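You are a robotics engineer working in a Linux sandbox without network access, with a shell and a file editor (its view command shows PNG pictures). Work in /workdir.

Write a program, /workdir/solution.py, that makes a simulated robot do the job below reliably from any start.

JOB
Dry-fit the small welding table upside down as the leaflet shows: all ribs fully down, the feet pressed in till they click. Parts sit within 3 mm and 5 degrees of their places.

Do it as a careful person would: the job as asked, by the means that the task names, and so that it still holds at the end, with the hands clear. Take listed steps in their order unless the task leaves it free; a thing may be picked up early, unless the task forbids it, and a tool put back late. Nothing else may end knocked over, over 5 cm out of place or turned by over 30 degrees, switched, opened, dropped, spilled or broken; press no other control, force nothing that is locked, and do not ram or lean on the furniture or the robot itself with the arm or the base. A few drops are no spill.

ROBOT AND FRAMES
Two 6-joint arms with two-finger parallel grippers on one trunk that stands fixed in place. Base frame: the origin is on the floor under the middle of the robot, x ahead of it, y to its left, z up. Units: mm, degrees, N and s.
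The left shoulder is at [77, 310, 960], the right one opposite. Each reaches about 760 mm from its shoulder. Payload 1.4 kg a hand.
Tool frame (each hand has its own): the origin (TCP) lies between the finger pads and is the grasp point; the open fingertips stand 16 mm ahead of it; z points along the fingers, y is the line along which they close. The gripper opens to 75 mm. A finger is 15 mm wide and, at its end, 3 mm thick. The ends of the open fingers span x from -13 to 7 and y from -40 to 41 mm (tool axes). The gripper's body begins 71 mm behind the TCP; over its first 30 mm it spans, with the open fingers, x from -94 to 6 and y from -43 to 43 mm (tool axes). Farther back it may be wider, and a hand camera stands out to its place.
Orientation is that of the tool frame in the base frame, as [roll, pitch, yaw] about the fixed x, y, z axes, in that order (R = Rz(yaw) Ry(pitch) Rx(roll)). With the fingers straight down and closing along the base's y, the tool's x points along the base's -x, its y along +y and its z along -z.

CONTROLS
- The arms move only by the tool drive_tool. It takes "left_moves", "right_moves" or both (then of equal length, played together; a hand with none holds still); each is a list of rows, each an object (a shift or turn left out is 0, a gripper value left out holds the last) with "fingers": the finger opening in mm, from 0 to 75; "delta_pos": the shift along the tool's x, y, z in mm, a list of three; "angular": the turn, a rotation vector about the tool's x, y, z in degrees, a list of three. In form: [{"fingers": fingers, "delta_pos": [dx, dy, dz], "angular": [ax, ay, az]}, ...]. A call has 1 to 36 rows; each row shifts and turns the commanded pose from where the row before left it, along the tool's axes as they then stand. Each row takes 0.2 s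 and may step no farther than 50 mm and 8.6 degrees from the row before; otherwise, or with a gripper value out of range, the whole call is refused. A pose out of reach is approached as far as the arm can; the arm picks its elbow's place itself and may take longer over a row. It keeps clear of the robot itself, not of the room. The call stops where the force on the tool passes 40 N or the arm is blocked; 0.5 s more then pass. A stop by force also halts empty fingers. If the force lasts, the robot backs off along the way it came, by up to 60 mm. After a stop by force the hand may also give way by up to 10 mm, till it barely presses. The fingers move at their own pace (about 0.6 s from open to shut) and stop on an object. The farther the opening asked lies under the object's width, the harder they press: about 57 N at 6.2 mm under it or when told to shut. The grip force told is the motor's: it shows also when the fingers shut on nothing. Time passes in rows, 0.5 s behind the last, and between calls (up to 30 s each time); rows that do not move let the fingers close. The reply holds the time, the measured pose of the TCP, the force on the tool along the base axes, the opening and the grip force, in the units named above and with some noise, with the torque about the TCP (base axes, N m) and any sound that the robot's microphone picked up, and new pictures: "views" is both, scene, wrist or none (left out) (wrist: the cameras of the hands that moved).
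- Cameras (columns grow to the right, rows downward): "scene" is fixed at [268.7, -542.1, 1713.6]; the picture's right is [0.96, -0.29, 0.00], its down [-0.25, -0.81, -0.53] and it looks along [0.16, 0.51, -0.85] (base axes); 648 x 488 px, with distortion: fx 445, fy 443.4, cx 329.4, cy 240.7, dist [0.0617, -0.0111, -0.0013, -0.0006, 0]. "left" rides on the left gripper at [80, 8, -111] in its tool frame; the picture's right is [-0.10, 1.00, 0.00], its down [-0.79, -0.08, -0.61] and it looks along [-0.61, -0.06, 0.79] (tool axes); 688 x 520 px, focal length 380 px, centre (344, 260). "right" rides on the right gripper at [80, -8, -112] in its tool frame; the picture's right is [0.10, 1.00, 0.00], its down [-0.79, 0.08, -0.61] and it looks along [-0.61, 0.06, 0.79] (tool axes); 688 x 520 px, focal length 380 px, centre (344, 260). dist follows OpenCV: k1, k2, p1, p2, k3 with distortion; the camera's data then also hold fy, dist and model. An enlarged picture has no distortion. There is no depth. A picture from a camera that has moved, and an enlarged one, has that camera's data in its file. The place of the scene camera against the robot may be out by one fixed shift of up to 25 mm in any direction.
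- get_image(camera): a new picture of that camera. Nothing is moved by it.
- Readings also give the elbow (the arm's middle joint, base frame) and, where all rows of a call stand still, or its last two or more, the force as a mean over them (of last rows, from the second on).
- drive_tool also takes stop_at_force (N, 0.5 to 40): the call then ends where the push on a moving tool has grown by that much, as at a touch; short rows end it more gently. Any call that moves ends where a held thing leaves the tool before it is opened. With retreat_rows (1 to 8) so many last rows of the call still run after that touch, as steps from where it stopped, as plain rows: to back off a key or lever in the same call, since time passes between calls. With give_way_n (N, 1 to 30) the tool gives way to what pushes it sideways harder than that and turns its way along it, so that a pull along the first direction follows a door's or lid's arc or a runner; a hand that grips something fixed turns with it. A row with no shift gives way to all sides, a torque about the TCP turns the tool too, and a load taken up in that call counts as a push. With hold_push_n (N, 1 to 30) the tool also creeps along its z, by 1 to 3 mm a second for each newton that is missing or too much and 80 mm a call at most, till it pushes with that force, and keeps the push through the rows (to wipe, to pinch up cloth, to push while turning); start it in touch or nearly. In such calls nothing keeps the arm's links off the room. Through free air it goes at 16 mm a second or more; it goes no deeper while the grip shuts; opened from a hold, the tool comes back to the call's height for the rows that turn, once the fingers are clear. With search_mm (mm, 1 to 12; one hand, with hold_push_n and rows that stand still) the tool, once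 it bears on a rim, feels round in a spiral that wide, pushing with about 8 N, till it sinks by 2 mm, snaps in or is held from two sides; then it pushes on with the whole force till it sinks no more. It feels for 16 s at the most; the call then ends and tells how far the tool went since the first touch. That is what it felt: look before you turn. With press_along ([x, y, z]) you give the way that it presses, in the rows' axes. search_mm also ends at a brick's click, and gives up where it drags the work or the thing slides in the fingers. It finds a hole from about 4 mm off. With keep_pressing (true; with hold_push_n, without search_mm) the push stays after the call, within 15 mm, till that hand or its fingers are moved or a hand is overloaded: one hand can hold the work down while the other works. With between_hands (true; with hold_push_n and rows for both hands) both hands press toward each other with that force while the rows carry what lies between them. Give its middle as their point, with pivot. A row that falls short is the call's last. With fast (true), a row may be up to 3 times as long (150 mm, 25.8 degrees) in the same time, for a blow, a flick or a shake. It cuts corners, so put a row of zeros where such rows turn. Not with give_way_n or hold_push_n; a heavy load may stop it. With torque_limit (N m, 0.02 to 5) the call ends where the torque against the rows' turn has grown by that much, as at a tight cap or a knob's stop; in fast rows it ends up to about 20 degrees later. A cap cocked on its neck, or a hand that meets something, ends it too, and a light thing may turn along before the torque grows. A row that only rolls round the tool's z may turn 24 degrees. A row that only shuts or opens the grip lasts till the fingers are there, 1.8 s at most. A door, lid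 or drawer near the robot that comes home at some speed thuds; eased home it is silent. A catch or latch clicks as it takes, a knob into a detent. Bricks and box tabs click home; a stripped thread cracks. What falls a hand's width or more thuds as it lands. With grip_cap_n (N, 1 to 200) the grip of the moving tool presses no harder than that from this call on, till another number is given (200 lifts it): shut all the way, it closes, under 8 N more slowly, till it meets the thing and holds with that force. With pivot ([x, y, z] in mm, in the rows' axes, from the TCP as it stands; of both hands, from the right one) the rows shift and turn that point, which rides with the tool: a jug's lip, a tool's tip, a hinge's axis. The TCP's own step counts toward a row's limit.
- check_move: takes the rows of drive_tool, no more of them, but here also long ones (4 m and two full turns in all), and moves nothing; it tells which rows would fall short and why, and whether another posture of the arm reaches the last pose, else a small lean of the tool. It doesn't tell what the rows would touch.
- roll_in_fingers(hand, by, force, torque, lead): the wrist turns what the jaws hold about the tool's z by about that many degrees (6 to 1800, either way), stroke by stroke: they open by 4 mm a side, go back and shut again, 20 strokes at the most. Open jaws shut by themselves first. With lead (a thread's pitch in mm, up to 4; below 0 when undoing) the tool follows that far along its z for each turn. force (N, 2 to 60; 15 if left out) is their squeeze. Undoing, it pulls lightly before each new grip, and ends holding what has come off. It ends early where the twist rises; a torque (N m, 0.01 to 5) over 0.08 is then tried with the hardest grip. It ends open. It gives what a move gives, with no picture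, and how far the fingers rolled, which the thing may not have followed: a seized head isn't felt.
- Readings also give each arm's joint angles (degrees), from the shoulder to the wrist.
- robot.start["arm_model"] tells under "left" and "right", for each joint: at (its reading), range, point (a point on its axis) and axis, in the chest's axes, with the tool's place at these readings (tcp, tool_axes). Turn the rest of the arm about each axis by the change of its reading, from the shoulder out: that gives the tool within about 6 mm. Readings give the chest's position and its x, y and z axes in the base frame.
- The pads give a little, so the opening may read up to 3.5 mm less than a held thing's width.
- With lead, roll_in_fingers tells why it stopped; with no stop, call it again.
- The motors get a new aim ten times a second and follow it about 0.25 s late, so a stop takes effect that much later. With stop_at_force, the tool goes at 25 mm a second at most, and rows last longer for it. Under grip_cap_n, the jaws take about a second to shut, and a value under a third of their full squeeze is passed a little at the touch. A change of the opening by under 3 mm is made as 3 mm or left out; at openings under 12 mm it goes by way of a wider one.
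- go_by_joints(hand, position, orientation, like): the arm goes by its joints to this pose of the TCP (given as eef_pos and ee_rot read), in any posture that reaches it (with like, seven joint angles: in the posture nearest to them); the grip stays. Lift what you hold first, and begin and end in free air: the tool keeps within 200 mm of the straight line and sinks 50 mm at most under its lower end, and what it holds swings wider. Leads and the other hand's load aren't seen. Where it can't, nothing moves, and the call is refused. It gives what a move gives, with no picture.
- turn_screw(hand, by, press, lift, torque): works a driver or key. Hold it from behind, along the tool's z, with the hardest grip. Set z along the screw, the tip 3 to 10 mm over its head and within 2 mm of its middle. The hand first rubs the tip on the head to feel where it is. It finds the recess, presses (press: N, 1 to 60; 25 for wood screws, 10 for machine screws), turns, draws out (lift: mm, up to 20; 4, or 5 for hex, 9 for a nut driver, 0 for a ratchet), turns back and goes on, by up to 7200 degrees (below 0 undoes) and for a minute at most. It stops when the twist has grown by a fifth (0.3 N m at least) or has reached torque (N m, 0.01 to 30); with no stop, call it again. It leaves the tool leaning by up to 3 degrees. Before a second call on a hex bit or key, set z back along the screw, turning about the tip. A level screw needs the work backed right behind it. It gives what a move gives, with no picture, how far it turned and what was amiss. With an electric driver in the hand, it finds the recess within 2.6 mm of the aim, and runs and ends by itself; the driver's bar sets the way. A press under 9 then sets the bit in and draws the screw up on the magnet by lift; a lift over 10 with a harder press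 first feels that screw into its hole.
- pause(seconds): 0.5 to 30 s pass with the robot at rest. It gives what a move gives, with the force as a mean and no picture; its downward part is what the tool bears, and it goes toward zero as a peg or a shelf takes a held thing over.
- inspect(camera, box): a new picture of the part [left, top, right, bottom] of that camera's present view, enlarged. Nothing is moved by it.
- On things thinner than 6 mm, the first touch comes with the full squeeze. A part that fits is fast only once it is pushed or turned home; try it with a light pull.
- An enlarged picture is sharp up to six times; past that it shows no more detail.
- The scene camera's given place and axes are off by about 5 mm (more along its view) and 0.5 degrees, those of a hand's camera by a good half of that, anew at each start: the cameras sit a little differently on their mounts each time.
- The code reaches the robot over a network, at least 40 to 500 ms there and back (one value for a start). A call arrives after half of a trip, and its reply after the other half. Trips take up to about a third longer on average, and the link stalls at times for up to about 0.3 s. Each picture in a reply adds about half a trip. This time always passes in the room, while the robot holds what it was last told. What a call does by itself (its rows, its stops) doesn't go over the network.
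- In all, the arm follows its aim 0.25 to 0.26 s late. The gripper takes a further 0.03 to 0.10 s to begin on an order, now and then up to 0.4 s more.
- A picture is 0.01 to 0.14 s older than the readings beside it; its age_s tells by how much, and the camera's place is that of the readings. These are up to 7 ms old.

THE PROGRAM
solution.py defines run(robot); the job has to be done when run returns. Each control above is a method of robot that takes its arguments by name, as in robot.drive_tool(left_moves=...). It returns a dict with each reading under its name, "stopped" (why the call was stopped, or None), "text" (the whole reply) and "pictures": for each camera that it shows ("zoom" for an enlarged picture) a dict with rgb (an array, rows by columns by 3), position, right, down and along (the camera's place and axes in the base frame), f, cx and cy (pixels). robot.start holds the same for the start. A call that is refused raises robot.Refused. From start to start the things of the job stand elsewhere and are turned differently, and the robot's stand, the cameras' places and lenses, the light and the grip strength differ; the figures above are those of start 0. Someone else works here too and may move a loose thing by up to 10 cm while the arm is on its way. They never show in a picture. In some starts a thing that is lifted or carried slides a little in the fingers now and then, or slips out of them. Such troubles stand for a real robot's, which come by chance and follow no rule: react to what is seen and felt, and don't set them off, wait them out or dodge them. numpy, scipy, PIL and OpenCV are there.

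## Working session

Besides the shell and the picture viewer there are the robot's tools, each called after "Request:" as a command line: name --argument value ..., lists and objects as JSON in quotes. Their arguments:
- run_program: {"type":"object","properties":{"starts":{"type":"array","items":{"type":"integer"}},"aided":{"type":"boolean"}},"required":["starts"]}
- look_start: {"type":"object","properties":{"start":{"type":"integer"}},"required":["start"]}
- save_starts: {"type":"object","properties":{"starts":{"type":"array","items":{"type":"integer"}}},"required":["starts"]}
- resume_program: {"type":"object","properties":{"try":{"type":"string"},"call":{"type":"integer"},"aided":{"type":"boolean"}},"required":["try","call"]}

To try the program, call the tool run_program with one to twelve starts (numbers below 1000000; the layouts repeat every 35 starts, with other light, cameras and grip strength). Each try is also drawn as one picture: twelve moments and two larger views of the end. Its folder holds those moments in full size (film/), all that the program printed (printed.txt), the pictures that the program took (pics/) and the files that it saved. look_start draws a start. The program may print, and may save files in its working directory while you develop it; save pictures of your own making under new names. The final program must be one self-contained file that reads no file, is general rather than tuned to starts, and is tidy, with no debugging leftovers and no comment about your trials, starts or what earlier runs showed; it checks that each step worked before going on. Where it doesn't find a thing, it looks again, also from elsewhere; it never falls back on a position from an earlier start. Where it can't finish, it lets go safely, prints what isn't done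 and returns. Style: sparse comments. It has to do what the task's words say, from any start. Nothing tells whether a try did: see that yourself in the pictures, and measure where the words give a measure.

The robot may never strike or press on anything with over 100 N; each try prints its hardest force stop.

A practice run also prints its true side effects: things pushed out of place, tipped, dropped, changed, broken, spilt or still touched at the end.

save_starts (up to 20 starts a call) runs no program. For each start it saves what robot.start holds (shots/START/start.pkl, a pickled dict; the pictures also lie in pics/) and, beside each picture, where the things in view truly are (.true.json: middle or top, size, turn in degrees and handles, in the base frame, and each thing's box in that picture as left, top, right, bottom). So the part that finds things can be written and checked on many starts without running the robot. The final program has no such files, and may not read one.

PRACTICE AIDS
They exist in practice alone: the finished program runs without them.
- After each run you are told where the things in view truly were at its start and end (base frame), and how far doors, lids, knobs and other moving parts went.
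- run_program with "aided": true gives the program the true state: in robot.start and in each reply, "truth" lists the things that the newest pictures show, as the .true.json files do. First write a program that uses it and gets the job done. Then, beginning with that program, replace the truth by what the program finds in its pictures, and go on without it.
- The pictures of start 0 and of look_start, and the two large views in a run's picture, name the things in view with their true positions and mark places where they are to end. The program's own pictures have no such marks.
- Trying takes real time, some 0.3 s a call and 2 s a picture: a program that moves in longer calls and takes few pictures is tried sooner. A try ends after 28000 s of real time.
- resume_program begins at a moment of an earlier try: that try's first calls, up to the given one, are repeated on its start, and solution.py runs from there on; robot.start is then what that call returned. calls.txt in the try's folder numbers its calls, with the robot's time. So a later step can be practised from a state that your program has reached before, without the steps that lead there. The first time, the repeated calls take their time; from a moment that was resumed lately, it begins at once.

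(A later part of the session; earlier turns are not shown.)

```bash
cd /workdir; cat src/kin.py src/shapes.py src/fit.py src/model.py
```

```text
from collections import Counter
from contextlib import suppress
from functools import lru_cache
from itertools import permutations, product
from typing import NamedTuple

import cv2
import numpy as np
from scipy.fft import fft2, ifft2
from scipy.linalg import block_diag
from scipy.sparse.csgraph import dijkstra
from scipy.spatial import cKDTree
from scipy.spatial.distance import cdist
from scipy.spatial.transform import Rotation as Rot


def rotm(w):
    return cv2.Rodrigues(np.radians(np.asarray(w, float)))[0]


def rotv(R):
    return Rot.from_matrix(R[:3, :3]).as_rotvec(degrees=True)


def frame(p=(0, 0, 0), w=(0, 0, 0)):
    T = np.eye(4)
    T[:3, :3] = rotm(w)
    T[:3, 3] = p
    return T


def spin(axis, angle):
    """Turns about x, y or z, for one angle or a stack of them."""
    a, i, j = np.radians(angle), (axis + 1) % 3, (axis + 2) % 3
    T = np.tile(np.eye(4), np.shape(a) + (1, 1))
    T[..., i, i] = T[..., j, j] = np.cos(a)
    T[..., j, i], T[..., i, j] = np.sin(a), -np.sin(a)
    return T


def inv(T):
    U = np.eye(4)
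    U[:3, :3] = T[:3, :3].T
    U[:3, 3] = -T[:3, :3].T @ T[:3, 3]
    return U


def apply(T, P):
    P = np.asarray(P, float)
    return P @ T[..., :3, :3].swapaxes(-1, -2) + (T[..., :3, 3] if P.ndim == 1 or T.ndim == 2 else T[..., None, :3, 3])


def shifted(T, d):
    U = T.copy()
    U[..., :3, 3] += d
    return U


FLIP = np.diag([-1.0, 1.0, -1.0, 1.0])
UP = np.array([0, 0, 1.0])


def down(p, yaw=0.0, lean=0.0):
    """Fingers down; the camera looks toward the heading yaw, and lean raises the fingers that way."""
    return frame(p, (0, 0, yaw)) @ frame(w=(0, -lean, 0)) @ FLIP


class Chain:
    """Joints: azimuth, shoulder, elbow, wrist pitch, wrist side tilt, roll."""
    UPPER, FORE, BEND, WRIST = 264.0, 252.24, 13.76, 74.0
    TOOL = np.array([44.0, 0.0, 166.5])
    LOW = np.array([-140, -88, 22, -88, -88, -118.0])
    HIGH = np.array([140, 118, 175, 88, 88, 118.0])
    LEVER = np.array([7.5, 7.5, 6, 4, 3.6, 2.2])

    def __init__(self, start, hand):
        point = np.array(start['arm_model'][hand]['point']) + np.round(start['chest position'])
        self.base = np.array([point[0, 0], point[0, 1], point[1, 2]])

    def joints(self, q):
        """Shoulder, elbow, pitch joint and wrist centre."""
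        a = np.radians(np.cumsum(q[..., 1:4], -1) - [0, self.BEND, 0])
        L, zero = np.array([self.UPPER, self.FORE, self.WRIST]), np.zeros_like(a[..., :1])
        r = np.cumsum(np.concatenate([zero + 20, L * np.sin(a)], -1), -1)
        z = np.cumsum(np.concatenate([zero, L * np.cos(a)], -1), -1)
        az = np.radians(q[..., :1])
        return self.base + np.stack([r * np.cos(az), r * np.sin(az), z], -1)

    def wrist(self, q):
        return spin(2, q[..., 0]) @ spin(1, q[..., 1:4].sum(-1)) @ spin(0, q[..., 4])

    def fk(self, q):
        T = self.wrist(q) @ spin(2, q[..., 5])
        T[..., :3, 3] = self.joints(q)[..., 3, :] + T[..., :3, :3] @ self.TOOL
        return T

    def jacobian(self, q, point):
        """For each joint, a point's shift (mm) and turn per radian."""
        J, W, side = self.joints(q), self.wrist(q), spin(2, q[..., 0])[..., :3, 1]
        axes = np.stack([side * 0 + (0, 0, 1), side, side, side, W[..., :3, 0], W[..., :3, 2]], -2)
        on = np.concatenate([J[..., :1, :] * 0 + self.base, J, J[..., 3:, :]], -2)
        return np.concatenate([np.cross(axes, point[..., None, :] - on), axes], -1)

    def solve(self, T):
        """Joints for a pose or a stack of poses; out of reach, the elbow's angle goes on falling."""
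        R = T[..., :3, :3]
        W = T[..., :3, 3] - R @ self.TOOL - self.base
        az = np.arctan2(W[..., 1], W[..., 0])
        c, s = np.cos(az)[..., None], np.sin(az)[..., None]
        out, side = c * R[..., 0, :] + s * R[..., 1, :], c * R[..., 1, :] - s * R[..., 0, :]
        pitch = np.arctan2(out[..., 2], R[..., 2, 2]) % (2 * np.pi)
        tilt = -np.arcsin(np.clip(side[..., 2], -1, 1))
        roll = np.arctan2(side[..., 0], side[..., 1])
        r = np.hypot(W[..., 0], W[..., 1]) - 20 - self.WRIST * np.sin(pitch)
        z = W[..., 2] - self.WRIST * np.cos(pitch)
        k = (r * r + z * z - self.UPPER ** 2 - self.FORE ** 2) / (2 * self.UPPER * self.FORE)
        bend = np.arccos(np.clip(k, -1, 1))
        q1 = np.arctan2(r, z) - np.arctan2(self.FORE * np.sin(bend), self.UPPER + self.FORE * np.cos(bend))
        q2 = bend + np.radians(self.BEND)
        return np.degrees(np.stack([az, q1, q2 - np.maximum(k - 1, 0), pitch - q1 - q2, tilt, roll], -1))

    def room(self, q):
        return np.minimum(q - self.LOW, self.HIGH - q).min(-1)

    def stretch(self, q):
        """How much farther the wrist would get with a straight elbow."""
        return (self.UPPER + self.FORE) * (1 - np.cos(np.radians(q[..., 2] - self.BEND) / 2))


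def read_pose(r, hand):
    T = np.eye(4)
    T[:3, :3] = Rot.from_euler('xyz', r[hand + '_ee_rot'], degrees=True).as_matrix()
    T[:3, 3] = r[hand + '_eef_pos']
    return T


BENCH = 740.0
LONG_Y = (-85.0, -49.25, 49.25, 85.0)
CROSS_X = (-135.0, -99.25, -33.0, 33.0, 99.25, 135.0)


class Shape:
    """Short pieces of a part's edges, with their two faces' normals, and boxes that fill it."""
    CONCAVE, CONVEX, ROUND = range(3)

    def __init__(self, boxes):
        self.boxes = np.array(boxes, float).reshape(-1, 2, 3)
        self.hull = np.array([self.boxes[:, 0].min(0), self.boxes[:, 1].max(0)])
        self.pieces = np.zeros((0, 13))

    def edge(self, a, b, n1, n2, form=CONVEX, step=5.0):
        n = max(1, round(np.linalg.norm(b - a) / step))
        rows = [np.r_[a + (b - a) * (i + 0.5) / n, (b - a) / n, n1, n2, form] for i in range(n)]
        self.pieces = np.vstack([self.pieces, rows])

    def prism(self, outline, low, high, axes=np.eye(3), caps=(1, -1), sides=True):
        u, v, w = np.asarray(axes, float)
        P = [x * u + y * v for x, y in outline]
        N = [np.cross(b - a, w) / np.linalg.norm(b - a) for a, b in zip(P, P[1:] + P[:1])]
        for i, (a, b) in enumerate(zip(P, P[1:] + P[:1])):
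            for cap in caps:
                h = w * (high if cap > 0 else low)
                self.edge(a + h, b + h, N[i], cap * w)
            if sides and N[i] @ N[i - 1] < 0.8:
                self.edge(a + w * low, a + w * high, N[i - 1], N[i], self.CONVEX if np.cross(N[i - 1], N[i]) @ w > 0 else self.CONCAVE)
        return self

    def rounded_box(self, middle, half, radius):
        """Rounded edges show only where they are the outline. Each is made of two, with a chamfer between them."""
        inner = np.array(half) - radius
        for (u, v, w), a, b in product(permutations(np.eye(3)), (-1, 1), (-1, 1)):
            at = middle + (a * u + b * v) * inner + radius * (0.96 * a * u + 0.4 * b * v)
            self.edge(at - w * inner, at + w * inner, a * u, a * u + b * v, self.ROUND)
        return self


def rect(w, h, x=0.0, y=0.0):
    return [(x + a * w / 2, y + b * h / 2) for a, b in ((-1, -1), (1, -1), (1, 1), (-1, 1))]


def plate_shape():
    s = Shape([[(-150, -100, -6), (150, 100, 0)]]).prism(rect(300, 200), -6, 0, caps=(1,), sides=False)
    for x in (-66, 66):
        for y in LONG_Y:
            s.prism(rect(30.3, 5.3, x, y)[::-1], -6, 0, caps=(1,), sides=False)
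    for x in (-66, 0, 66):
        for y in (-25, 25):
            ring = [(x + 8.0 * np.cos(a), y - 8.0 * np.sin(a)) for a in np.radians(range(0, 360, 30))]
            s.prism(ring, -6, 0, caps=(1,), sides=False)
    return s


def rib_shape(half, notches, up):
    """Origin in the middle of the top edge; the notches open upward (with tabs below) or downward."""
    z, d = (0, -1) if up else (-44, 1)
    cut = [(x + a, z + d * b) for x in notches for a, b in ((-4.3, 0), (-2.8, 3), (-2.8, 22.4), (2.8, 22.4), (2.8, 3), (4.3, 0))]
    tabs = [(x + a, -44 - b) for x in (-66, 66) for a, b in ((-15, 0), (-15, 3.5), (-13.5, 5.4), (13.5, 5.4), (15, 3.5), (15, 0))]
    lower, upper = (tabs, cut) if up else (cut, [])
    outline = [(-half, -44), *lower, (half, -44), (half, 0), *upper[::-1], (-half, 0)]
    ends = [-half, *[x + a for x in notches for a in (-4, 4)], half]
    boxes = [[(a, -2.5, -44), (b, 2.5, 0)] for a, b in zip(ends[::2], ends[1::2])]
    boxes.append([(-half, -2.5, -44 if up else -21.5), (half, 2.5, -22.5 if up else 0)])
    if up:
        boxes += [[(x - 14, -2.5, -49), (x + 14, 2.5, -40)] for x in (-66, 66)]
    return Shape(boxes).prism(outline, -2.5, 2.5, [(1, 0, 0), (0, 0, 1), (0, -1, 0)])


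def leg_shape():
    s = Shape([[(-15, -15, -120), (15, 15, 0)]]).prism(rect(30, 30), -120, 0)
    return s.prism(rect(26, 26)[::-1], -120, 0, caps=(1,), sides=False)


def foot_shape():
    s = Shape([[(-14.8, -14.8, -11.7), (14.8, 14.8, 0)], [(-12.5, -12.5, -24), (12.5, 12.5, -9)]])
    return s.prism(rect(29.6, 29.6), -11.7, -0.2).prism(rect(25, 25), -24, -12, caps=(-1,))


def foot_outline():
    s = Shape([[(-14.3, -14.3, -11.4), (14.3, 14.3, -0.6)], [(-11.7, -11.7, -23.4), (11.7, 11.7, -9)]])
    return s.rounded_box((0, 0, -6), (14.9, 14.9, 6), 1.8).rounded_box((0, 0, -16), (12.3, 12.3, 8), 1.5)


def rack_shape(bar, half):
    return Shape([[(-bar - 11, -half, 0), (bar + 11, half, 8)]] + [[(x - 10, -half, 0), (x + 10, half, 26)] for x in (-bar, bar)])


SHAPES = {'plate': plate_shape(), 'long': rib_shape(145, CROSS_X, True), 'cross': rib_shape(95, LONG_Y, False),
          'leg': leg_shape(), 'foot': foot_shape(), 'held foot': foot_outline(),
          'long rack': rack_shape(79, 72), 'cross rack': rack_shape(69, 108),
          'leaflet': Shape([[(0, -210, -150), (297, 210, 0)]]).prism(rect(297, 420, 148.5), -3, 0, caps=(1,), sides=False),
          'stand': Shape([[(-200, -440, 600), (170, 440, 868)], [(-55, -55, 600), (55, 55, 1800)],
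                          [(20, 250, 600), (135, 370, 1010)], [(20, -370, 600), (135, -250, 1010)]])}


def twist(T):
    return np.r_[T[:3, 3], rotv(T)]


def spread(*sigmas):
    return np.diag(np.square(np.array(sigmas, float)))


def pivoting(T, cov):
    """The covariance of a pose that varies along the axes and about the origin of a frame T fixed in it."""
    A = np.eye(6)
    A[:3, 3:] = np.radians(np.cross(np.eye(3), T[:3, 3]))
    A = A @ block_diag(T[:3, :3], T[:3, :3])
    return A @ cov @ A.T


class Node:
    """A pose on its parent, with the value and covariance (own axes, mm and degrees) expected of it."""

    def __init__(self, T, cov=None, parent=None):
        self.parent = parent
        self.expect(T, cov)

    def expect(self, T, cov):
        self.T, self.T0, self.cov, self.post = T.copy(), T.copy(), cov, cov

    def chain(self):
        return (self.parent.chain() if self.parent else []) + [self]

    @property
    def world(self):
        return self.parent.world @ self.T if self.parent else self.T


class Part(Node):
    def __init__(self, kind, T, cov=None, parent=None, shape=None):
        super().__init__(T, cov, parent)
        self.kind, self.shape, self.latched = kind, shape or SHAPES[kind], False
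        self.searches = self.hops = self.presses = 0

    @property
    def middle(self):
        return apply(self.world, self.shape.hull.mean(0))


def gripper_hulls(gap):
    """Convex pieces of the fingers and the gripper's body, in the tool frame."""
    levels = [(16.5, -4, 3), (-6, -16, 7.5), (-58, -70, 24), (-72, -94, 26)]
    hulls = [[(x, y, z) for x in (-94, 14) for y in (-52, 52) for z in (-62, -90)]]
    for side in (-1, 1):
        for pair in zip(levels, levels[1:]):
            hulls.append([(x, side * (gap / 2 + y), z) for z, back, thick in pair for x in (back, 7) for y in (0, thick)])
    return np.array(hulls, float)


class View:
    """A hand camera's picture; tool is the node of that hand's true pose."""

    def __init__(self, picture, tool, mount, gap):
        self.rgb, self.tool, self.mount = picture['rgb'], tool, mount
        self.f, self.centre = picture['f'], np.array([picture['cx'], picture['cy']]) - 0.5
        self.log = cv2.GaussianBlur(np.log(self.rgb.astype(np.float32) + 12), (0, 0), 0.7)
        self.size = np.array(self.rgb.shape[1::-1])
        mask = np.zeros(self.rgb.shape[:2], np.uint8)
        for hull in gripper_hulls(gap):
            cv2.fillConvexPoly(mask, cv2.convexHull(self.pixels(apply(inv(mount), hull)).astype(np.int32)), 1)
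        grow = 2 * int(self.f / 65) + 1
        self.clear = cv2.dilate(mask, np.ones((grow, grow), np.uint8)) == 0

    @property
    def camera(self):
        return self.tool.world @ self.mount

    def pixels(self, P):
        return self.centre + self.f * P[..., :2] / np.maximum(P[..., 2:], 5)

    def project(self, P):
        return self.pixels(apply(inv(self.camera), P))

    def cover(self, centres, radii):
        """Blanks out some balls."""
        P, mask = apply(inv(self.camera), centres), np.zeros(self.clear.shape, np.uint8)
        for uv, p, r in zip(self.pixels(P), P, radii):
            if p[2] > r + 10:
                cv2.circle(mask, np.clip(uv, -5000, 5000).astype(int), int((r + 2) * self.f * np.linalg.norm(p) / p[2] ** 2) + 2, 1, -1)
        self.clear &= mask == 0

    def shows(self, uv, border=3):
        inside = np.all((uv > border) & (uv < self.size - 1 - border), -1)
        ij = np.clip(uv, 0, self.size - 1).astype(int)
        return inside & self.clear[ij[..., 1], ij[..., 0]]


def hidden(P, eye, parts, shrink=0.25):
    """Which of the points P are behind a part when seen from the eye."""
    out = np.zeros(len(P), bool)
    for part in parts:
        U = inv(part.world)
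        o, d = apply(U, eye), (P - eye) @ U[:3, :3].T
        d = 1 / np.where(np.abs(d) < 1e-6, 1e-6, d)
        boxes = part.shape.boxes + [[shrink], [-shrink]]
        todo = np.flatnonzero(~out)
        for B in (part.shape.hull[None], boxes):
            a, b = (B[:, 0] - o) * d[todo, None], (B[:, 1] - o) * d[todo, None]
            near, far = np.minimum(a, b).max(-1), np.maximum(a, b).min(-1)
            todo = todo[((near < far) & (near < 1) & (far > 0)).any(1)]
        out[todo] = True
    return out


class Edges:
    """The edge pieces of some parts that a view should show, and the picture's edges beside each."""

    def __init__(self, view, parts, screens):
        self.view, self.parts = view, parts
        eye, rows = view.camera[:3, 3], [np.zeros((0, 10))]
        for k, part in enumerate(parts):
            S, W = part.shape.pieces, part.world
            ray = apply(inv(W), eye) - S[:, :3]
            a, b = (S[:, 6:9] * ray).sum(1) > 0, (S[:, 9:12] * ray).sum(1) > 0
            S = S[np.choose(S[:, 12].astype(int), [a & b, a | b, a ^ b])]
            rows.append(np.c_[np.full(len(S), k), S[:, :3], apply(W, S[:, :3]), S[:, 3:6] @ W[:3, :3].T])
        R = np.vstack(rows)
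        a, b = view.project(R[:, 4:7] - R[:, 7:] / 2), view.project(R[:, 4:7] + R[:, 7:] / 2)
        ahead = apply(inv(view.camera), R[:, 4:7])[:, 2] > 25
        keep = np.flatnonzero(ahead & view.shows(a) & view.shows(b) & (np.linalg.norm(b - a, axis=1) > 1.5))
        keep = keep[~hidden(R[keep, 4:7], eye, screens)]
        uv, along = view.project(R[keep, 4:7]), (b - a)[keep]
        length = np.linalg.norm(along, axis=1)
        normal = along[:, ::-1] * [-1, 1] / length[:, None]
        i, j = cKDTree(uv).query_pairs(10, output_type='ndarray').T
        apart = np.abs(((uv[j] - uv[i]) * normal[i]).sum(1))
        beside = np.abs(((uv[j] - uv[i]) * along[i]).sum(1)) < 0.6 * length[i] ** 2
        merged = beside & (apart > 0.5) & (apart < 2.2) & (np.abs((normal[i] * normal[j]).sum(1)) > 0.9)
        alone = np.ones(len(keep), bool)
        alone[i[merged]] = alone[j[merged]] = False
        self.owner, self.local = R[keep[alone], 0].astype(int), R[keep[alone], 1:4]
        self.uv, self.along, self.normal = uv[alone], along[alone], normal[alone]
        self.weight = np.clip(length[alone] / 8, 0.25, 1)

    def search(self, reach, keep=6):
        self.peak, self.strength = np.zeros((2, len(self.uv), keep))
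        if not len(self.uv):
            return
        t = np.arange(-reach - 2, reach + 3)
        at = self.uv[:, None] + self.normal[:, None] * t[:, None]
        profile = 0
        for s in np.linspace(-0.36, 0.36, 5):
            grid = (at + s * self.along[:, None]).astype(np.float32)
            profile = profile + cv2.remap(self.view.log, grid, None, cv2.INTER_LINEAR, borderMode=cv2.BORDER_REPLICATE) / 5
        d = (profile[:, 2:] - profile[:, :-2]) / 2
        grey = d.mean(-1)
        g = np.sqrt(grey ** 2 + 2 * ((d - grey[..., None]) ** 2).mean(-1))
        a, b, c = g[:, :-2], g[:, 1:-1], g[:, 2:]
        top = np.where((b > a) & (b >= c) & self.view.shows(at[:, 2:-2], 1), b, 0)
        place = t[2:-2] + 0.5 * (a - c) / np.minimum(a - 2 * b + c, -1e-6)
        best = np.argsort(-top, 1)[:, :keep]
        top = np.take_along_axis(top, best, 1)
        self.peak = np.take_along_axis(place, best, 1)
        self.strength = top ** 2 / (top ** 2 + 0.018 ** 2) * (0.6 + 0.4 * top / (top[:, :1] + 1e-6))

    def linear(self, nodes):
        """How far each piece now lies from where it was sought, and how that changes with the nodes."""
        view, U = self.view, inv(self.view.camera)
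        P, J = np.zeros((len(self.uv), 3)), np.zeros((len(self.uv), 6 * len(nodes)))
        for k, part in enumerate(self.parts):
            P[self.owner == k] = apply(U @ part.world, self.local[self.owner == k])
        n = self.normal
        grad = view.f / P[:, 2:] * np.c_[n, -(n * P[:, :2]).sum(1) / P[:, 2]]
        for i, node in enumerate(nodes):
            sign = np.array([float(node in p.chain()) for p in self.parts])[self.owner] - (node is view.tool)
            M = U @ node.world
            J[:, 6 * i:6 * i + 6] = sign[:, None] * np.c_[grad @ M[:3, :3], np.radians(np.cross(P - M[:3, 3], grad)) @ M[:3, :3]]
        return ((view.pixels(P) - self.uv) * n).sum(1), J

    def support(self):
        """The strength of the picture's edge under each piece."""
        return ((np.abs(self.peak - self.linear([])[0][:, None]) < 1.2) * self.strength).max(1)

    def match(self, parts=None, least=0.2):
        """The share of the pieces that lie on an edge of the picture, and their number."""
        good = self.support() > least
        use = np.isin(self.owner, [k for k, p in enumerate(self.parts) if parts is None or p in parts])
        w = self.weight[use]
        return float(w @ good[use] / max(w.sum(), 1e-6)), float(w.sum())


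def best_offset(t0, J, peak, strength, weight, reach, rng):
    """Anneals over the whitened offset z for the most edge under the pieces at t0 + J z."""
    if len(t0) > 350:
        pick = rng.choice(len(t0), 350, replace=False)
        t0, J, peak, strength, weight = t0[pick], J[pick], peak[pick], strength[pick], weight[pick]
    _, s, Vt = np.linalg.svd(np.vstack([J / np.sqrt(len(J)), 1e-4 * np.eye(J.shape[1])]), full_matrices=False)
    A = (J @ Vt.T).astype(np.float32)
    grid = np.arange(-reach - 3, reach + 3.1, 0.5)
    base = np.arange(len(t0)) * len(grid)
    Z = rng.normal(size=(2500, len(s))) * np.minimum(1, 3 * s) * 1.2
    blur = max(s[0] / 3, 1.2)
    while True:
        table = (strength[..., None] * np.exp(-0.5 * ((grid - peak[..., None]) / blur) ** 2)).max(1)
        table = ((table - 0.5 * table.mean(1, keepdims=True)) * weight[:, None]).astype(np.float32).ravel()
        for _ in range(2):
            index = np.clip((t0 - grid[0] + Z.astype(np.float32) @ A.T) * 2 + 0.5, 0, len(grid) - 1).astype(np.int32)
            score = table[base + index].sum(1) - 0.5 * (Z ** 2).sum(1)
            elite = []
            for i in np.argsort(-score)[:300]:
                if not elite or np.linalg.norm((Z[elite] - Z[i]) * s, axis=1).min() > 0.6 * blur:
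                    elite.append(i)
                    if len(elite) == 24:
                        break
            top = Z[elite]
            step = np.minimum(0.55 * blur / s, 0.6)
            Z = np.vstack([top, np.repeat(top, 36, 0) + rng.normal(size=(36 * len(top), len(s))) * step])
        if blur < 1.0:
            return top[0] @ Vt
        blur /= 1.6


def fit(views, parts, nodes, screens=None):
    """Moves the nodes till the parts' edges lie on those of the views. Returns the views' Edges."""
    screens = parts if screens is None else screens
    cov = block_diag(*[n.cov for n in nodes])
    prior, rng = np.linalg.inv(cov), np.random.default_rng(0)

    def step(delta):
        for n, d in zip(nodes, delta.reshape(-1, 6)):
            n.T = n.T @ frame(d[:3], d[3:])

    def gather(sets):
        t, J = (np.concatenate(x) for x in zip(*[e.linear(nodes) for e in sets]))
        return (t, J, *(np.concatenate([getattr(e, k) for e in sets]) for k in ('peak', 'strength', 'weight')))

    root = np.linalg.cholesky(block_diag(*[n.post for n in nodes]))
    for scale in (1.0, 0.3):
        sets = [Edges(v, parts, screens) for v in views]
        sigma = np.concatenate([np.linalg.norm(e.linear(nodes)[1] @ root, axis=1) for e in sets]) * scale
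        if len(sigma) < 4 or np.percentile(sigma, 90) < 0.8:
            break
        reach = int(np.clip(3 * np.percentile(sigma, 90), 6, 90))
        for e in sets:
            e.search(reach, 6 + reach // 10)
        t, J, peak, strength, weight = gather(sets)
        step(scale * root @ best_offset(t, scale * J @ root, peak, strength, weight, reach, rng))
    for widths in ((2.0, 1.4, 1.0), (1.0, 0.8, 0.7, 0.7)):
        sets = [Edges(v, parts, screens) for v in views]
        for e in sets:
            e.search(6, 4)
        for width in widths:
            t, J, peak, strength, weight = gather(sets)
            off = peak - t[:, None]
            like = strength * np.exp(-0.5 * (off / width) ** 2)
            pick = like.argmax(1)[:, None]
            off, like = np.take_along_axis(off, pick, 1)[:, 0], np.take_along_axis(like, pick, 1)[:, 0]
            w = weight * like / (like + 0.15) / 0.8 ** 2
            H = J.T @ (J * w[:, None]) + prior
            step(np.linalg.solve(H, J.T @ (w * off) - prior @ np.concatenate([twist(inv(n.T0) @ n.T) for n in nodes])))
    post = np.linalg.inv(H)
    for i, n in enumerate(nodes):
        n.post = post[6 * i:6 * i + 6, 6 * i:6 * i + 6]
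    return sets


def finger_outline(gap):
    s, front = Shape([[(0, 0, 0), (0, 0, 0)]]), np.array([1.0, 0, 0])
    for side in (-1, 1):
        P = [np.array([8.0, side * (gap / 2 + y), z]) for y, z in ((0, 10.6), (1.6, 9.6), (6.3, -16.4), (21, -51.4))]
        for a, b in zip(P, P[1:]):
            s.edge(a, b, front, front, step=2.5)
    return s


def camera_pose(picture):
    return frame(picture['position'], rotv(np.c_[picture['right'], picture['down'], picture['along']]))


def true_mount(mount, shots):
    """The camera's place on the gripper, from the fingers' outline in some (picture, opening) pairs."""
    fingers = Node(np.eye(4), spread(3.5, 3, 3.5, 0.3, 0.3, 0.3))
    for picture, gap in shots:
        view, part = View(picture, Node(np.eye(4)), mount, gap), Part('fingers', np.eye(4), None, fingers, finger_outline(gap))
        view.clear[:] = True
        before = fingers.T, fingers.post
        good = fit([view], [part], [fingers], [])[0].match()[0] > 0.7
        fingers.expect(*((fingers.T, fingers.post) if good else before))
    return inv(fingers.T) @ mount


class Model(Chain):
    """Where the tool truly is at given joint readings.

    Parameters: joint offsets (6), base pose (6), tool pose (6), sag per N m (4), half the backlash (3).
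    """
    MEAN = np.array([0, 0.2, -0.15, 0.6, 0, 0, 0, 0, -2.6, 0, -0.8, 0, -0.7, 0, -0.5, 0, 0, 0, 0.03, 0.11, 0.54, 1.4, 0.13, 0.1, 0.05])
    SIGMA = np.array([1.2, 0.3, 0.3, 2, 2, 2.5, 20, 16, 1.5, 0.25, 0.3, 2, 0.6, 0.6, 0.8, 0.2, 0.2, 0.2, 0.03, 0.06, 0.25, 0.3, 0.04, 0.04, 0.04])
    DRIFT = np.array([0.08, 0.08, 0.08, 0.12, 0.12, 0.12] + [0] * 6 + [0.3] * 3 + [0] * 10)
    PLAY = spread(0.25, 0.25, 0.25, 0.06, 0.06, 0.06)
    USUAL = np.array([0, 8, 5.5, 0.3, 0, 0])

    def __init__(self, start, hand):
        super().__init__(start, hand)
        self.theta, self.P, self.learnt_at = self.MEAN.copy(), np.diag(self.SIGMA ** 2), None

    def gravity(self, q):
        """The joint torques (N m) of the arm's own weight."""
        J = self.joints(q)
        weights = ((12, J[..., :2, :].mean(-2), 2), (10, J[..., 1:3, :].mean(-2), 3), (6, J[..., 2, :], 3),
                   (10, apply(self.fk(q), (-44, 0, -110)), 6))
        return sum(-w / 1000 * self.jacobian(q, p)[..., 2] * (np.arange(6) < n) for w, p, n in weights)

    def bend(self, theta, torque, slack):
        return theta[:6] + np.r_[0, theta[18:22], 0] * torque - np.r_[theta[22], 0, 0, 0, theta[23:]] * slack

    def ends(self, theta):
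        return frame(self.base + theta[6:9], theta[9:12]) @ frame(-self.base), frame(theta[12:15], theta[15:18])

    def rebase(self, T):
        B = T @ self.ends(self.theta)[0]
        self.theta = np.r_[self.theta[:6], apply(B, self.base) - self.base, rotv(B), self.theta[12:]]

    def pose(self, q, torque=None, slack=0.0, theta=None):
        theta = self.theta if theta is None else theta
        B, E = self.ends(theta)
        return B @ self.fk(q + self.bend(theta, self.gravity(q) if torque is None else torque, slack)) @ E

    def aim(self, T, torque=USUAL, slack=0.0):
        """The joint readings at which the tool is truly at T."""
        B, E = self.ends(self.theta)
        return self.solve(inv(B) @ T @ inv(E)) - self.bend(self.theta, torque, slack)

    def loosened(self, q):
        moved = 0.0 if self.learnt_at is None else min(0.15 + np.linalg.norm(q - self.learnt_at) / 40, 1.0)
        return self.P + np.diag(self.DRIFT ** 2) * moved

    def expect(self, node, q, torque, slack):
        T = self.pose(q, torque, slack)
        H = np.array([twist(inv(T) @ self.pose(q, torque, slack, self.theta + d / 100)) for d in np.eye(len(self.theta))]).T * 100
        node.expect(T, H @ self.loosened(q) @ H.T + self.PLAY)
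        node.reading, node.H = (q, torque, slack), H
        return node

    def learn(self, node):
        """Carries what a fit found for a node made by expect over to the parameters."""
        q = node.reading[0]
        P = self.loosened(q)
        K = P @ node.H.T @ np.linalg.inv(node.cov)
        self.theta = self.theta + K @ twist(inv(node.T0) @ node.T)
        self.P, self.learnt_at = P - K @ (node.cov - node.post) @ K.T, q
```

```bash
cd /workdir; cat src/find.py src/scene.py
```

```text
class Grid:
    """A level raster: rows along x, columns along y."""

    def __init__(self, low, high, step):
        self.low, self.step = np.array(low, float), step
        self.xy = np.dstack(np.meshgrid(*[np.arange(a, b, step) for a, b in zip(low, high)], indexing='ij'))
        self.size = self.xy.shape[:2]

    def index(self, xy):
        return (np.asarray(xy)[..., :2] - self.low) / self.step

    def at(self, values, xy):
        i = np.clip(np.round(self.index(xy)).astype(int), 0, np.array(self.size) - 1)
        return values[i[..., 0], i[..., 1]]

    def rectify(self, view, z):
        """The view's log colours on the level z, and how well it sees each cell."""
        P = apply(inv(view.camera), np.dstack([self.xy, np.full(self.size, z)])).astype(np.float32)
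        uv = view.pixels(P).astype(np.float32)
        distance = np.linalg.norm(P, axis=-1)
        seen = cv2.erode((view.shows(uv) & (P[..., 2] > 40)).astype(np.uint8), np.ones((5, 5), np.uint8))
        slope = (view.camera[2, 3] - z) / distance
        weight = seen * (slope > 0.3) * slope * np.minimum(300 / distance, 1) ** 2
        return cv2.remap(view.log, uv, None, cv2.INTER_LINEAR), weight.astype(np.float32)

    def colours(self, views, z):
        """The median of the views' log colours, and where there is one."""
        stack = [self.rectify(v, z) for v in views]
        count = sum(w > 0.05 for _, w in stack)
        ranked = np.sort([np.where(w[..., None] > 0.05, c, 99) for c, w in stack], 0)
        return np.take_along_axis(ranked, (np.maximum(count - 1, 0) // 2)[None, ..., None], 0)[0], count > 0

    def stamp(self, points, values):
        """The spectrum of a template that has these values at these offsets."""
        out = np.zeros(self.size, np.complex64)
        i = np.round(points[:, :2] / self.step).astype(int) % self.size
        np.add.at(out, (i[:, 0], i[:, 1]), values)
        return np.conj(fft2(out))

    def best(self, field, templates, yaws):
        """For each cell, the best score of the templates and its yaw."""
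        spectrum, score, turn = fft2(field), np.full(self.size, -9.0), np.zeros(self.size)
        for yaw in yaws:
            s = ifft2(spectrum * self.stamp(*templates(yaw))).real
            turn, score = np.where(s > score, yaw, turn), np.maximum(s, score)
        return score, turn

    def peaks(self, score, turn, z, apart, count):
        size = 2 * int(apart / self.step) + 1
        i, j = np.nonzero(score >= cv2.dilate(score, np.ones((size, size), np.uint8)))
        order = np.argsort(-score[i, j])[:count]
        return [(score[a, b], frame((*self.xy[a, b], z), (0, 0, turn[a, b]))) for a, b in zip(i[order], j[order])]


BENCH_GRID = Grid((130, -700), (898, 700), 2.0)


class Mosaic(Grid):
    """The bench from above, as most views agree on it."""

    def __init__(self, views):
        super().__init__((100, -768), (1000, 768), 4.0)
        colours, self.seen = self.colours(views, BENCH + 3)
        self.light = np.minimum(colours[..., 1], 6)
        middle = self.seen & (np.abs(self.xy - (450, 0)) < (200, 500)).all(-1)
        warmth = colours[..., 0] - colours[..., 2]
        steel, wood = np.percentile(warmth[middle], (10, 75))
        self.grey = np.clip((wood - warmth) / (wood - steel), 0, 1)
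        self.usual = np.median(self.light[middle])

    def rectangles(self, field, half, yaws, count):
        P = Grid(-np.array(half) - 22, np.array(half) + 23, self.step).xy.reshape(-1, 2)
        inside = np.all(np.abs(P) < half, 1)
        values = np.where(inside, 1 / inside.sum(), -0.7 / (~inside).sum())
        found = self.best(field * self.seen, lambda yaw: (P @ rotm((0, 0, yaw))[:2, :2].T, values), yaws)
        return [T for _, T in self.peaks(*found, BENCH, 40, count)]

    def plates(self):
        """The plate is an even, grey rectangle on the brown bench."""
        rough = cv2.blur(np.abs(cv2.Laplacian(self.light, cv2.CV_32F)), (5, 5))
        field = self.grey - np.minimum(rough * 2, 0.5) - np.clip(self.light - self.usual - 0.8, 0, 1) - 0.3
        return [shifted(T, (0, 0, 6)) for T in self.rectangles(field, (150, 100), range(0, 180, 3), 4)]

    def leaflet(self):
        """The leaflet is white, and leans back from a straight front edge."""
        white = np.clip(self.light - self.usual - 0.5, 0, 0.4)
        front = np.roll(white, -4, 0) - 2 * np.roll(white, 3, 0)
        T = self.rectangles(front, (5, 210), range(-45, 46, 2), 1)[0]
        return T @ frame(w=(0, -62, 0))

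    def bench(self):
        """How far inside the bench's outline each cell lies, and which cells show bare bench."""
        bare = cv2.morphologyEx((self.seen & (self.grey < 0.4)).astype(np.uint8), cv2.MORPH_OPEN, np.ones((5, 5), np.uint8))
        outlines = cv2.findContours(bare, cv2.RETR_EXTERNAL, cv2.CHAIN_APPROX_SIMPLE)[0]
        largest = max(map(cv2.contourArea, outlines))
        hull = cv2.convexHull(np.vstack([c for c in outlines if cv2.contourArea(c) > 0.2 * largest]))
        top = cv2.fillConvexPoly(np.zeros_like(bare), hull, 1)
        inside, outside = (cv2.distanceTransform(m, cv2.DIST_L2, 5) for m in (top, 1 - top))
        return (inside - outside) * self.step, bare > 0


def unexplained(view, parts):
    """Where in a view no edge of these parts lies."""
    edges, mask = Edges(view, parts, parts), np.ones(view.clear.shape, np.float32)
    for uv, along in zip(edges.uv, edges.along):
        cv2.line(mask, (uv - along / 2).round().astype(int), (uv + along / 2).round().astype(int), 0, 4)
    return mask


def doubled_edges(colours, faint, across=(1, 0)):
    """Edges as complex numbers with twice their normals' angles; all but faint ones have about the same size."""
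    g = cv2.Sobel(colours, cv2.CV_32F, *across) + 1j * cv2.Sobel(colours, cv2.CV_32F, *across[::-1])
    g = (g ** 2).mean(-1) + 2 * ((g - g.mean(-1, keepdims=True)) ** 2).mean(-1)
    size = np.abs(g)
    return g / (0.6 * cv2.dilate(size, np.ones((3, 3))) + 0.4 * size + faint)


def edge_field(grid, views, z):
    """The views' edges on the level z; what truly lies on that level adds up."""
    total, weights = 0, 0
    for view in views:
        colours, weight = grid.rectify(view, z)
        total, weights = total + weight * doubled_edges(colours, 0.05, (0, 1)), weights + weight
    return total / (weights + 0.25)


def guesses(grid, views, kind, rest, yaws, count):
    """Likely poses of a part that stands as in the pose rest, by the outline of its top."""
    S = SHAPES[kind].pieces
    P, along = apply(rest, S[:, :3]), S[:, 3:6] @ rest[:3, :3].T
    z = P[:, 2].max()
    top = (P[:, 2] > z - 0.5) & (np.abs(along[:, 2]) < 0.1)
    P, along = np.vstack([P[top] + k * along[top] for k in (-1 / 3, 0, 1 / 3)]), np.tile(along[top], (3, 1))
    values = -np.exp(2j * np.arctan2(along[:, 1], along[:, 0])) / len(P)
    found = grid.best(edge_field(grid, views, z), lambda yaw: (P @ rotm((0, 0, yaw)).T, values * np.exp(2j * np.radians(yaw))), yaws)
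    return [(score, T @ rest) for score, T in grid.peaks(*found, 0, 14, count)]


def edge_map(image, blur):
    """A picture's new edges, spread out and made to add up to nothing."""
    g = (doubled_edges(image[..., :3].copy(), 0.02) * image[..., 3]).astype(np.complex64)
    g = np.dstack([g.real, g.imag])
    return ((cv2.GaussianBlur(g, (0, 0), blur) - 0.7 * cv2.GaussianBlur(g, (0, 0), 3 * blur)) * blur).view(np.complex64)[..., 0]


def tumbled(views, known, kind, near, count):
    """Likely poses of a part that may lie any way up close to the pose near: random ones that climb the new edges."""
    shape, rng = SHAPES[kind], np.random.default_rng(0)
    middle, length = shape.hull.mean(0), np.ptp(shape.hull, axis=0).max() / 2
    lengthwise = frame(w=(0, 90 * (kind == 'leg'), 0)) @ frame(-middle)
    images = [np.dstack([view.log, unexplained(view, known) * view.clear]) for view in views]
    S = shape.pieces[shape.pieces[:, 12] > 0]
    S = S[rng.permutation(len(S))[:120]]
    P, along, n1, n2 = apply(lengthwise, S[:, :3]), *(S[:, i:i + 3] @ lengthwise[:3, :3].T for i in (3, 6, 9))
    outline = np.float32([np.c_[P, np.ones(len(P))], np.c_[P + along, np.ones(len(P))]]).swapaxes(1, 2)
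    faces = np.float32([np.c_[n, -(n * P).sum(1)] for n in (n1, n2)]).swapaxes(1, 2)

    grid = Grid(near[:2, 3] - 300, near[:2, 3] + 300, 3.0)
    space = Space(known, exact=True)
    solid = np.array([space.clearance(np.insert(grid.xy, 2, BENCH + z, -1).reshape(-1, 1, 3), np.zeros(1), BENCH - 2) < 1
                      for z in range(-3, 130, 3)]).reshape(-1, *grid.size)

    def poses(X):
        return shifted(spin(2, X[:, 3]) @ spin(1, X[:, 4]) @ spin(0, X[:, 5]), X[:, :3])

    def score(X, maps, some):
        T, total = poses(X), 0
        for view, edges in zip(views, maps):
            C = np.float32(inv(view.camera) @ T)
            a, b = ((C[:, 0] @ p + 1j * (C[:, 1] @ p)) * view.f / np.maximum(C[:, 2] @ p, 30) for p in outline[..., :some])
            at = a + complex(*view.centre + 0.5)
            inside = (at.real > 0) & (at.real < view.size[0]) & (at.imag > 0) & (at.imag < view.size[1])
            edge = edges.ravel()[(at.imag.astype(np.int32) * view.size[0] + at.real.astype(np.int32)) * inside]
            eye = np.float32(np.c_[-np.einsum('nij,ni->nj', C[:, :3, :3], C[:, :3, 3]), np.ones(len(C))])
            facing = np.maximum(eye @ faces[0, :, :some], eye @ faces[1, :, :some]) > 0
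            total = total - ((edge * np.conj(b - a) ** 2).real / (np.abs(b - a) ** 2 + 4) * (inside & facing)).mean(1)
        cells = [((T[:, i] @ outline[0, :, :some] - low) / 3 + 0.5).astype(int) for i, low in zip((2, 0, 1), (BENCH - 3, *grid.low))]
        return total / len(views) - 0.3 * solid.ravel()[np.ravel_multi_index(cells, solid.shape, 'clip')].mean(1)

    def drawn(n):
        X = rng.normal(size=(n, 6)) * (45, 45, 0, 1, 1, 1) + (*apply(near, middle)[:2], 0, 0, 0, 0)
        X[:, 3] = yaw_of(near @ inv(lengthwise)) + X[:, 3] * rng.choice((5, 5, 20, 180) if length > 90 else (180,), n)
        X[:, 4] *= rng.choice((0, 0, 4, 20) if length > 90 else (0, 0, 15, 50), n)
        X[:, 5] = rng.choice(range(0, 360, 90), n) + X[:, 5] * rng.choice((0, 40), n)
        X[:, 2] = BENCH - (poses(X)[:, 2] @ outline[0]).min(1) + rng.uniform(0, 55, n) * (rng.random(n) < 0.6)
        return X

    X, stride = None, np.array([3, 3, 4, 200 / length, 200 / length, 12])
    for blur, some, keep in ((5.0, 50, 900), (3.0, 80, 300), (1.6, 120, 300)):
        maps = [edge_map(image, blur) for image in images]
        if X is None:
            X = np.vstack([X[np.argsort(-score(X, maps, some))[:20]] for X in (drawn(3000) for _ in range(100))])
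        best = score(X, maps, some)
        for _ in range(40):
            Y = X + rng.normal(size=X.shape) * stride * blur / 5 * (rng.random(X.shape) < 0.6)
            Y[:, :3] += poses(X)[:, :3, 0] * rng.normal(size=(len(X), 1)) * length / 12 * (rng.random((len(X), 1)) < 0.3)
            new = score(Y, maps, some)
            X, best = np.where((new > best)[:, None], Y, X), np.maximum(new, best)
        X = X[np.argsort(-best)[:keep]]
    found = []
    for T in poses(X):
        if len(found) < count and all(cdist(apply(T, P), apply(other, P)).min(1).mean() > length / 40 + 4 for other in found):
            found.append(T)
    return [T @ lengthwise for T in found]


def yaw_of(T):
    return np.degrees(np.arctan2(T[1, 0], T[0, 0]))


def agreement(sets, parts=None, least=0.2):
    share, count = np.array([e.match(parts, least) for e in sets]).T
    return share @ count / max(count.sum(), 1e-6), count.sum()


def showing(views, parts, screens, most):
    """The views that show most of these parts."""
    seen = [Edges(v, parts, screens).weight.sum() for v in views]
    return [views[i] for i in np.argsort(seen)[::-1][:most] if seen[i] > 3]


def surprise(node):
    d = twist(inv(node.T0) @ node.T)
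    return d @ np.linalg.solve(node.cov, d)


def overlap(a, b):
    """How deep two parts' bounding boxes lie in each other."""
    def depth(p, q):
        P = apply(inv(q.world) @ p.world, np.vstack([hull_balls(p.shape)[:, :3], p.shape.hull.mean(0)]))
        return np.minimum(P - q.shape.hull[0], q.shape.hull[1] - P).min(1).max() + 2.5
    return max(depth(a, b), depth(b, a))


class Scene:
    def __init__(self):
        self.plate = None
        self.fitted, self.loose, self.lost, self.fixed = [], [], [], []

    def parts(self, without=()):
        return [p for p in [self.plate] + self.fitted + self.loose + self.fixed if p not in without]

    def inland(self, P):
        """How far inside the bench's outline these points lie."""
        return self.mosaic.at(self.inside, P)

    def on_plate(self, part):
        return (np.abs(apply(inv(self.plate.T), part.middle)[:2]) < (150, 100)).all()

    def calibrate(self, views):
        """Finds the plate, and from its pictures each arm's errors."""
        arms = list(dict.fromkeys(v.arm for v in views))
        for T in Mosaic(views).plates():
            plate, before = Part('plate', T), [(a.theta, a.P, a.learnt_at) for a in arms]
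            if all(self.learn_from([v for v in views if v.arm is arm], plate) >= 2 for arm in arms):
                left, right = (arm.base + arm.theta[6:9] for arm in arms)
                drift = frame(w=(0, 0, np.degrees(np.arctan2(right[0] - left[0], left[1] - right[1]))))
                drift[:2, 3] = (left + right - apply(drift, arms[0].base + arms[1].base))[:2] / 2
                for arm in arms:
                    arm.rebase(inv(drift))
                self.plate = Part('plate', inv(drift) @ T)
                for view in views:
                    view.arm.expect(view.tool, *view.tool.reading)
                return True
            for arm, state in zip(arms, before):
                arm.theta, arm.P, arm.learnt_at = state
        return False

    def learn_from(self, views, plate):
        parts = [plate] + self.fitted

        def shown(view):
            view.arm.expect(view.tool, *view.tool.reading)
            return Edges(view, [plate], parts).weight.sum()

        used = []
        for view in 2 * sorted(views, key=shown, reverse=True):
            if view not in used and shown(view) >= 25:
                share, count = agreement(fit([view], parts, [view.tool]))
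                if (share > 0.7 and count > 25 if used else share > 0.8 and count > 80) and surprise(view.tool) < 30:
                    view.arm.learn(view.tool)
                    used.append(view)
        for view in views:
            shown(view)
        return len(used)

    def find_plate(self, views):
        """Finds the plate anew, with what is on it; it may have been moved."""
        plate, before = self.plate, self.plate.T
        yaws = yaw_of(before) + np.arange(-45, 46, 1.5)
        found = guesses(Grid(before[:2, 3] - 320, before[:2, 3] + 320, 2.0), views, 'plate', frame((0, 0, before[2, 3])), yaws, 4)
        rated = []
        for T in [before] + [T for _, T in found]:
            plate.expect(T, spread(3, 3, 0.01, 0.002, 0.002, 1.5))
            rated.append((self.confirm(plate, views, self.fitted), plate.T))
        plate.T = max(rated, key=lambda r: r[0])[1]
        used = [self.learn_from([v for v in views if v.arm is arm], plate) for arm in dict.fromkeys(v.arm for v in views)]
        note('find plate', np.array([r[0] for r in rated]) * 10, twist(inv(before) @ plate.T), used)
        if max(used) < 2:
            plate.T = before
        return max(used) >= 2

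    def confirm(self, part, views, others, most=4):
        """Fits a part to the views that show it best; gives the share of its edges that they bear out."""
        parts = [part] + [p for p in others if p.parent is part]
        views = showing(views, parts, others + [part], most)
        return agreement(fit(views, parts, [part], others + [part]))[0] if views else 0.0

    def furnish(self, views):
        mosaic = Mosaic(views)
        self.mosaic, (self.inside, self.bare) = mosaic, mosaic.bench()
        leaflet = Part('leaflet', mosaic.leaflet(), spread(12, 25, 12, 1.5, 2, 2))
        self.confirm(leaflet, views, [])
        self.fixed = [leaflet]

    def gather(self, views, kind):
        """Looks for those parts of a kind that have not been seen yet."""
        way, solid = KINDS[kind], [p for p in self.parts() if 'rack' not in p.kind]
        missing = way.count - sum(p.kind == kind for p in solid + self.lost)
        found, rated = [], []
        for score, T in guesses(BENCH_GRID, views, kind, *way.rests[0], 2 * missing + 6) if missing else ():
            part = Part(kind, T, way.doubt(T, 2))
            if score > way.least and all(overlap(part, p) < 3 for p in solid + [p for _, p in found]):
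                found.append((score, part))
        for score, part in found:
            share = self.confirm(part, views, solid + [p for _, p in found[:missing] if p is not part])
            if share > 0.55:
                rated.append((score * min(share, 0.72) ** 2, part))
        for _, part in sorted(rated, key=lambda r: -r[0]):
            if missing and all(overlap(part, p) < 3 for p in self.loose):
                self.loose.append(part)
                missing -= 1
        note('gather', kind, missing, np.array(sorted((r[0] * 100 for r in rated), reverse=True)))

    def lose(self, part):
        self.loose = [p for p in self.loose if p is not part]
        part.T, part.parent, part.searches = part.world, None, 0
        self.lost.append(part)

    def review(self, views):
        """Fits the loose parts to these views; one that they should show but do not counts as lost."""
        for part in list(self.loose):
            T, others = part.T, self.parts([part])
            if sum(Edges(v, [part], others + [part]).weight.sum() for v in views) > 100:
                part.expect(T, KINDS[part.kind].doubt(T, 1.5))
                share = self.confirm(part, views, others, 6)
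                note('review', part.kind, share, twist(inv(T) @ part.T))
                if share < 0.68:
                    part.T = T
                if share < 0.45:
                    self.lose(part)

    def empty(self, place):
        return not any(np.allclose(p.T[:3, 3], place[:3, 3], atol=3) for p in self.fitted)

    def seek(self, views, lost, near):
        """Looks for a lost part: upright anywhere in view, in one of its places, or any way up close to the pose near."""
        known, shape, way, rng = self.parts(), lost.shape, KINDS[lost.kind], np.random.default_rng(0)
        fresh = {view: unexplained(view, known) for view in views}
        middle, size = frame(shape.hull.mean(0)), np.ptp(shape.hull, axis=0)
        swing = np.array([np.degrees(5 / np.delete(size, i).max()) for i in range(3)])
        solid = [p for p in known if p.kind not in ('leaflet', 'long', 'cross') or p.parent]
        places = [self.plate.T @ place for place in way.places if self.empty(place)]

        def sunk(T):
            """How many of the part's points lie within other things; racks and the plate have slots for an upright rib."""
            if any(np.linalg.norm((T - place)[:2, 3]) < 3 and abs(T[2, 2]) > 0.99 for place in places):
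                return 0
            space = Space([p for p in solid if p.kind in KINDS or not way.rib or T[2, 2] < 0.97], exact=True)
            return (space.clearance(apply(T, shape.pieces[:, :3])[:, None], np.zeros(1), BENCH - 2) < -1).sum()

        def rated(T):
            """How much more of the pictures a pose explains, and the share of its edges that they bear out."""
            part = Part(lost.kind, T, pivoting(middle, spread(2.5, 2.5, 2.5, *swing)))
            best = showing(views, [part], known + [part], 6) if len(views) > 6 else views
            sets, gain = fit(best or views[:1], [part], [part], known + [part]), 0
            for edges in sets:
                new = fresh[edges.view][tuple(edges.uv[:, ::-1].astype(int).T)]
                gain += edges.weight @ np.minimum(2.2 * edges.support() - 1.1, new)
            return gain - 10 * sunk(part.T), agreement(sets)[0], part.T

        starts = tumbled(showing(views, [Part('plate', near)], [], 6) or views, known, lost.kind, near, 40)
        starts += [T for rest in way.rests for _, T in guesses(BENCH_GRID, views, lost.kind, *rest, 10)]
        starts += [shifted(T, z * UP) for T in places for z in np.arange(0, way.depth + 3, 6)]
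        found = [rated(T) for T in starts]
        flips = [frame(w=90 * n * axis) for axis in np.eye(3) for n in ((1, 2, 3) if lost.kind == 'foot' else (2,))]
        for _ in range(3):
            for *_, T in sorted(found, key=lambda f: -f[0])[:3]:
                moves = flips + [frame(rng.normal(size=3) * 4, rng.normal(size=3) * swing * 2) for _ in range(6)]
                found += [rated(T @ middle @ move @ inv(middle)) for move in moves]
        gain, share, T = max(found, key=lambda f: f[0])
        note('SEEK', lost.kind, gain, share, sunk(T), apply(T, middle[:3, 3]), np.degrees(np.arccos(T[2, 2])))
        if share > 0.64 and gain > 30:
            lost.T = T @ middle @ FLIP @ inv(middle) if lost.kind == 'leg' and T[2, 2] < 0 else T
            self.lost.remove(lost)
            self.loose.append(lost)
        return lost in self.loose

    def add_racks(self):
        for kind in ('long', 'cross'):
            ribs = np.array([p.T for p in self.loose if p.kind == kind])
            if not len(ribs) or any(p.kind == kind + ' rack' for p in self.fixed):
                continue
            yaw = np.median([yaw_of(T) for T in ribs])
            self.fixed.append(Part(kind + ' rack', frame((*ribs[:, :2, 3].mean(0), BENCH), (0, 0, yaw))))
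```

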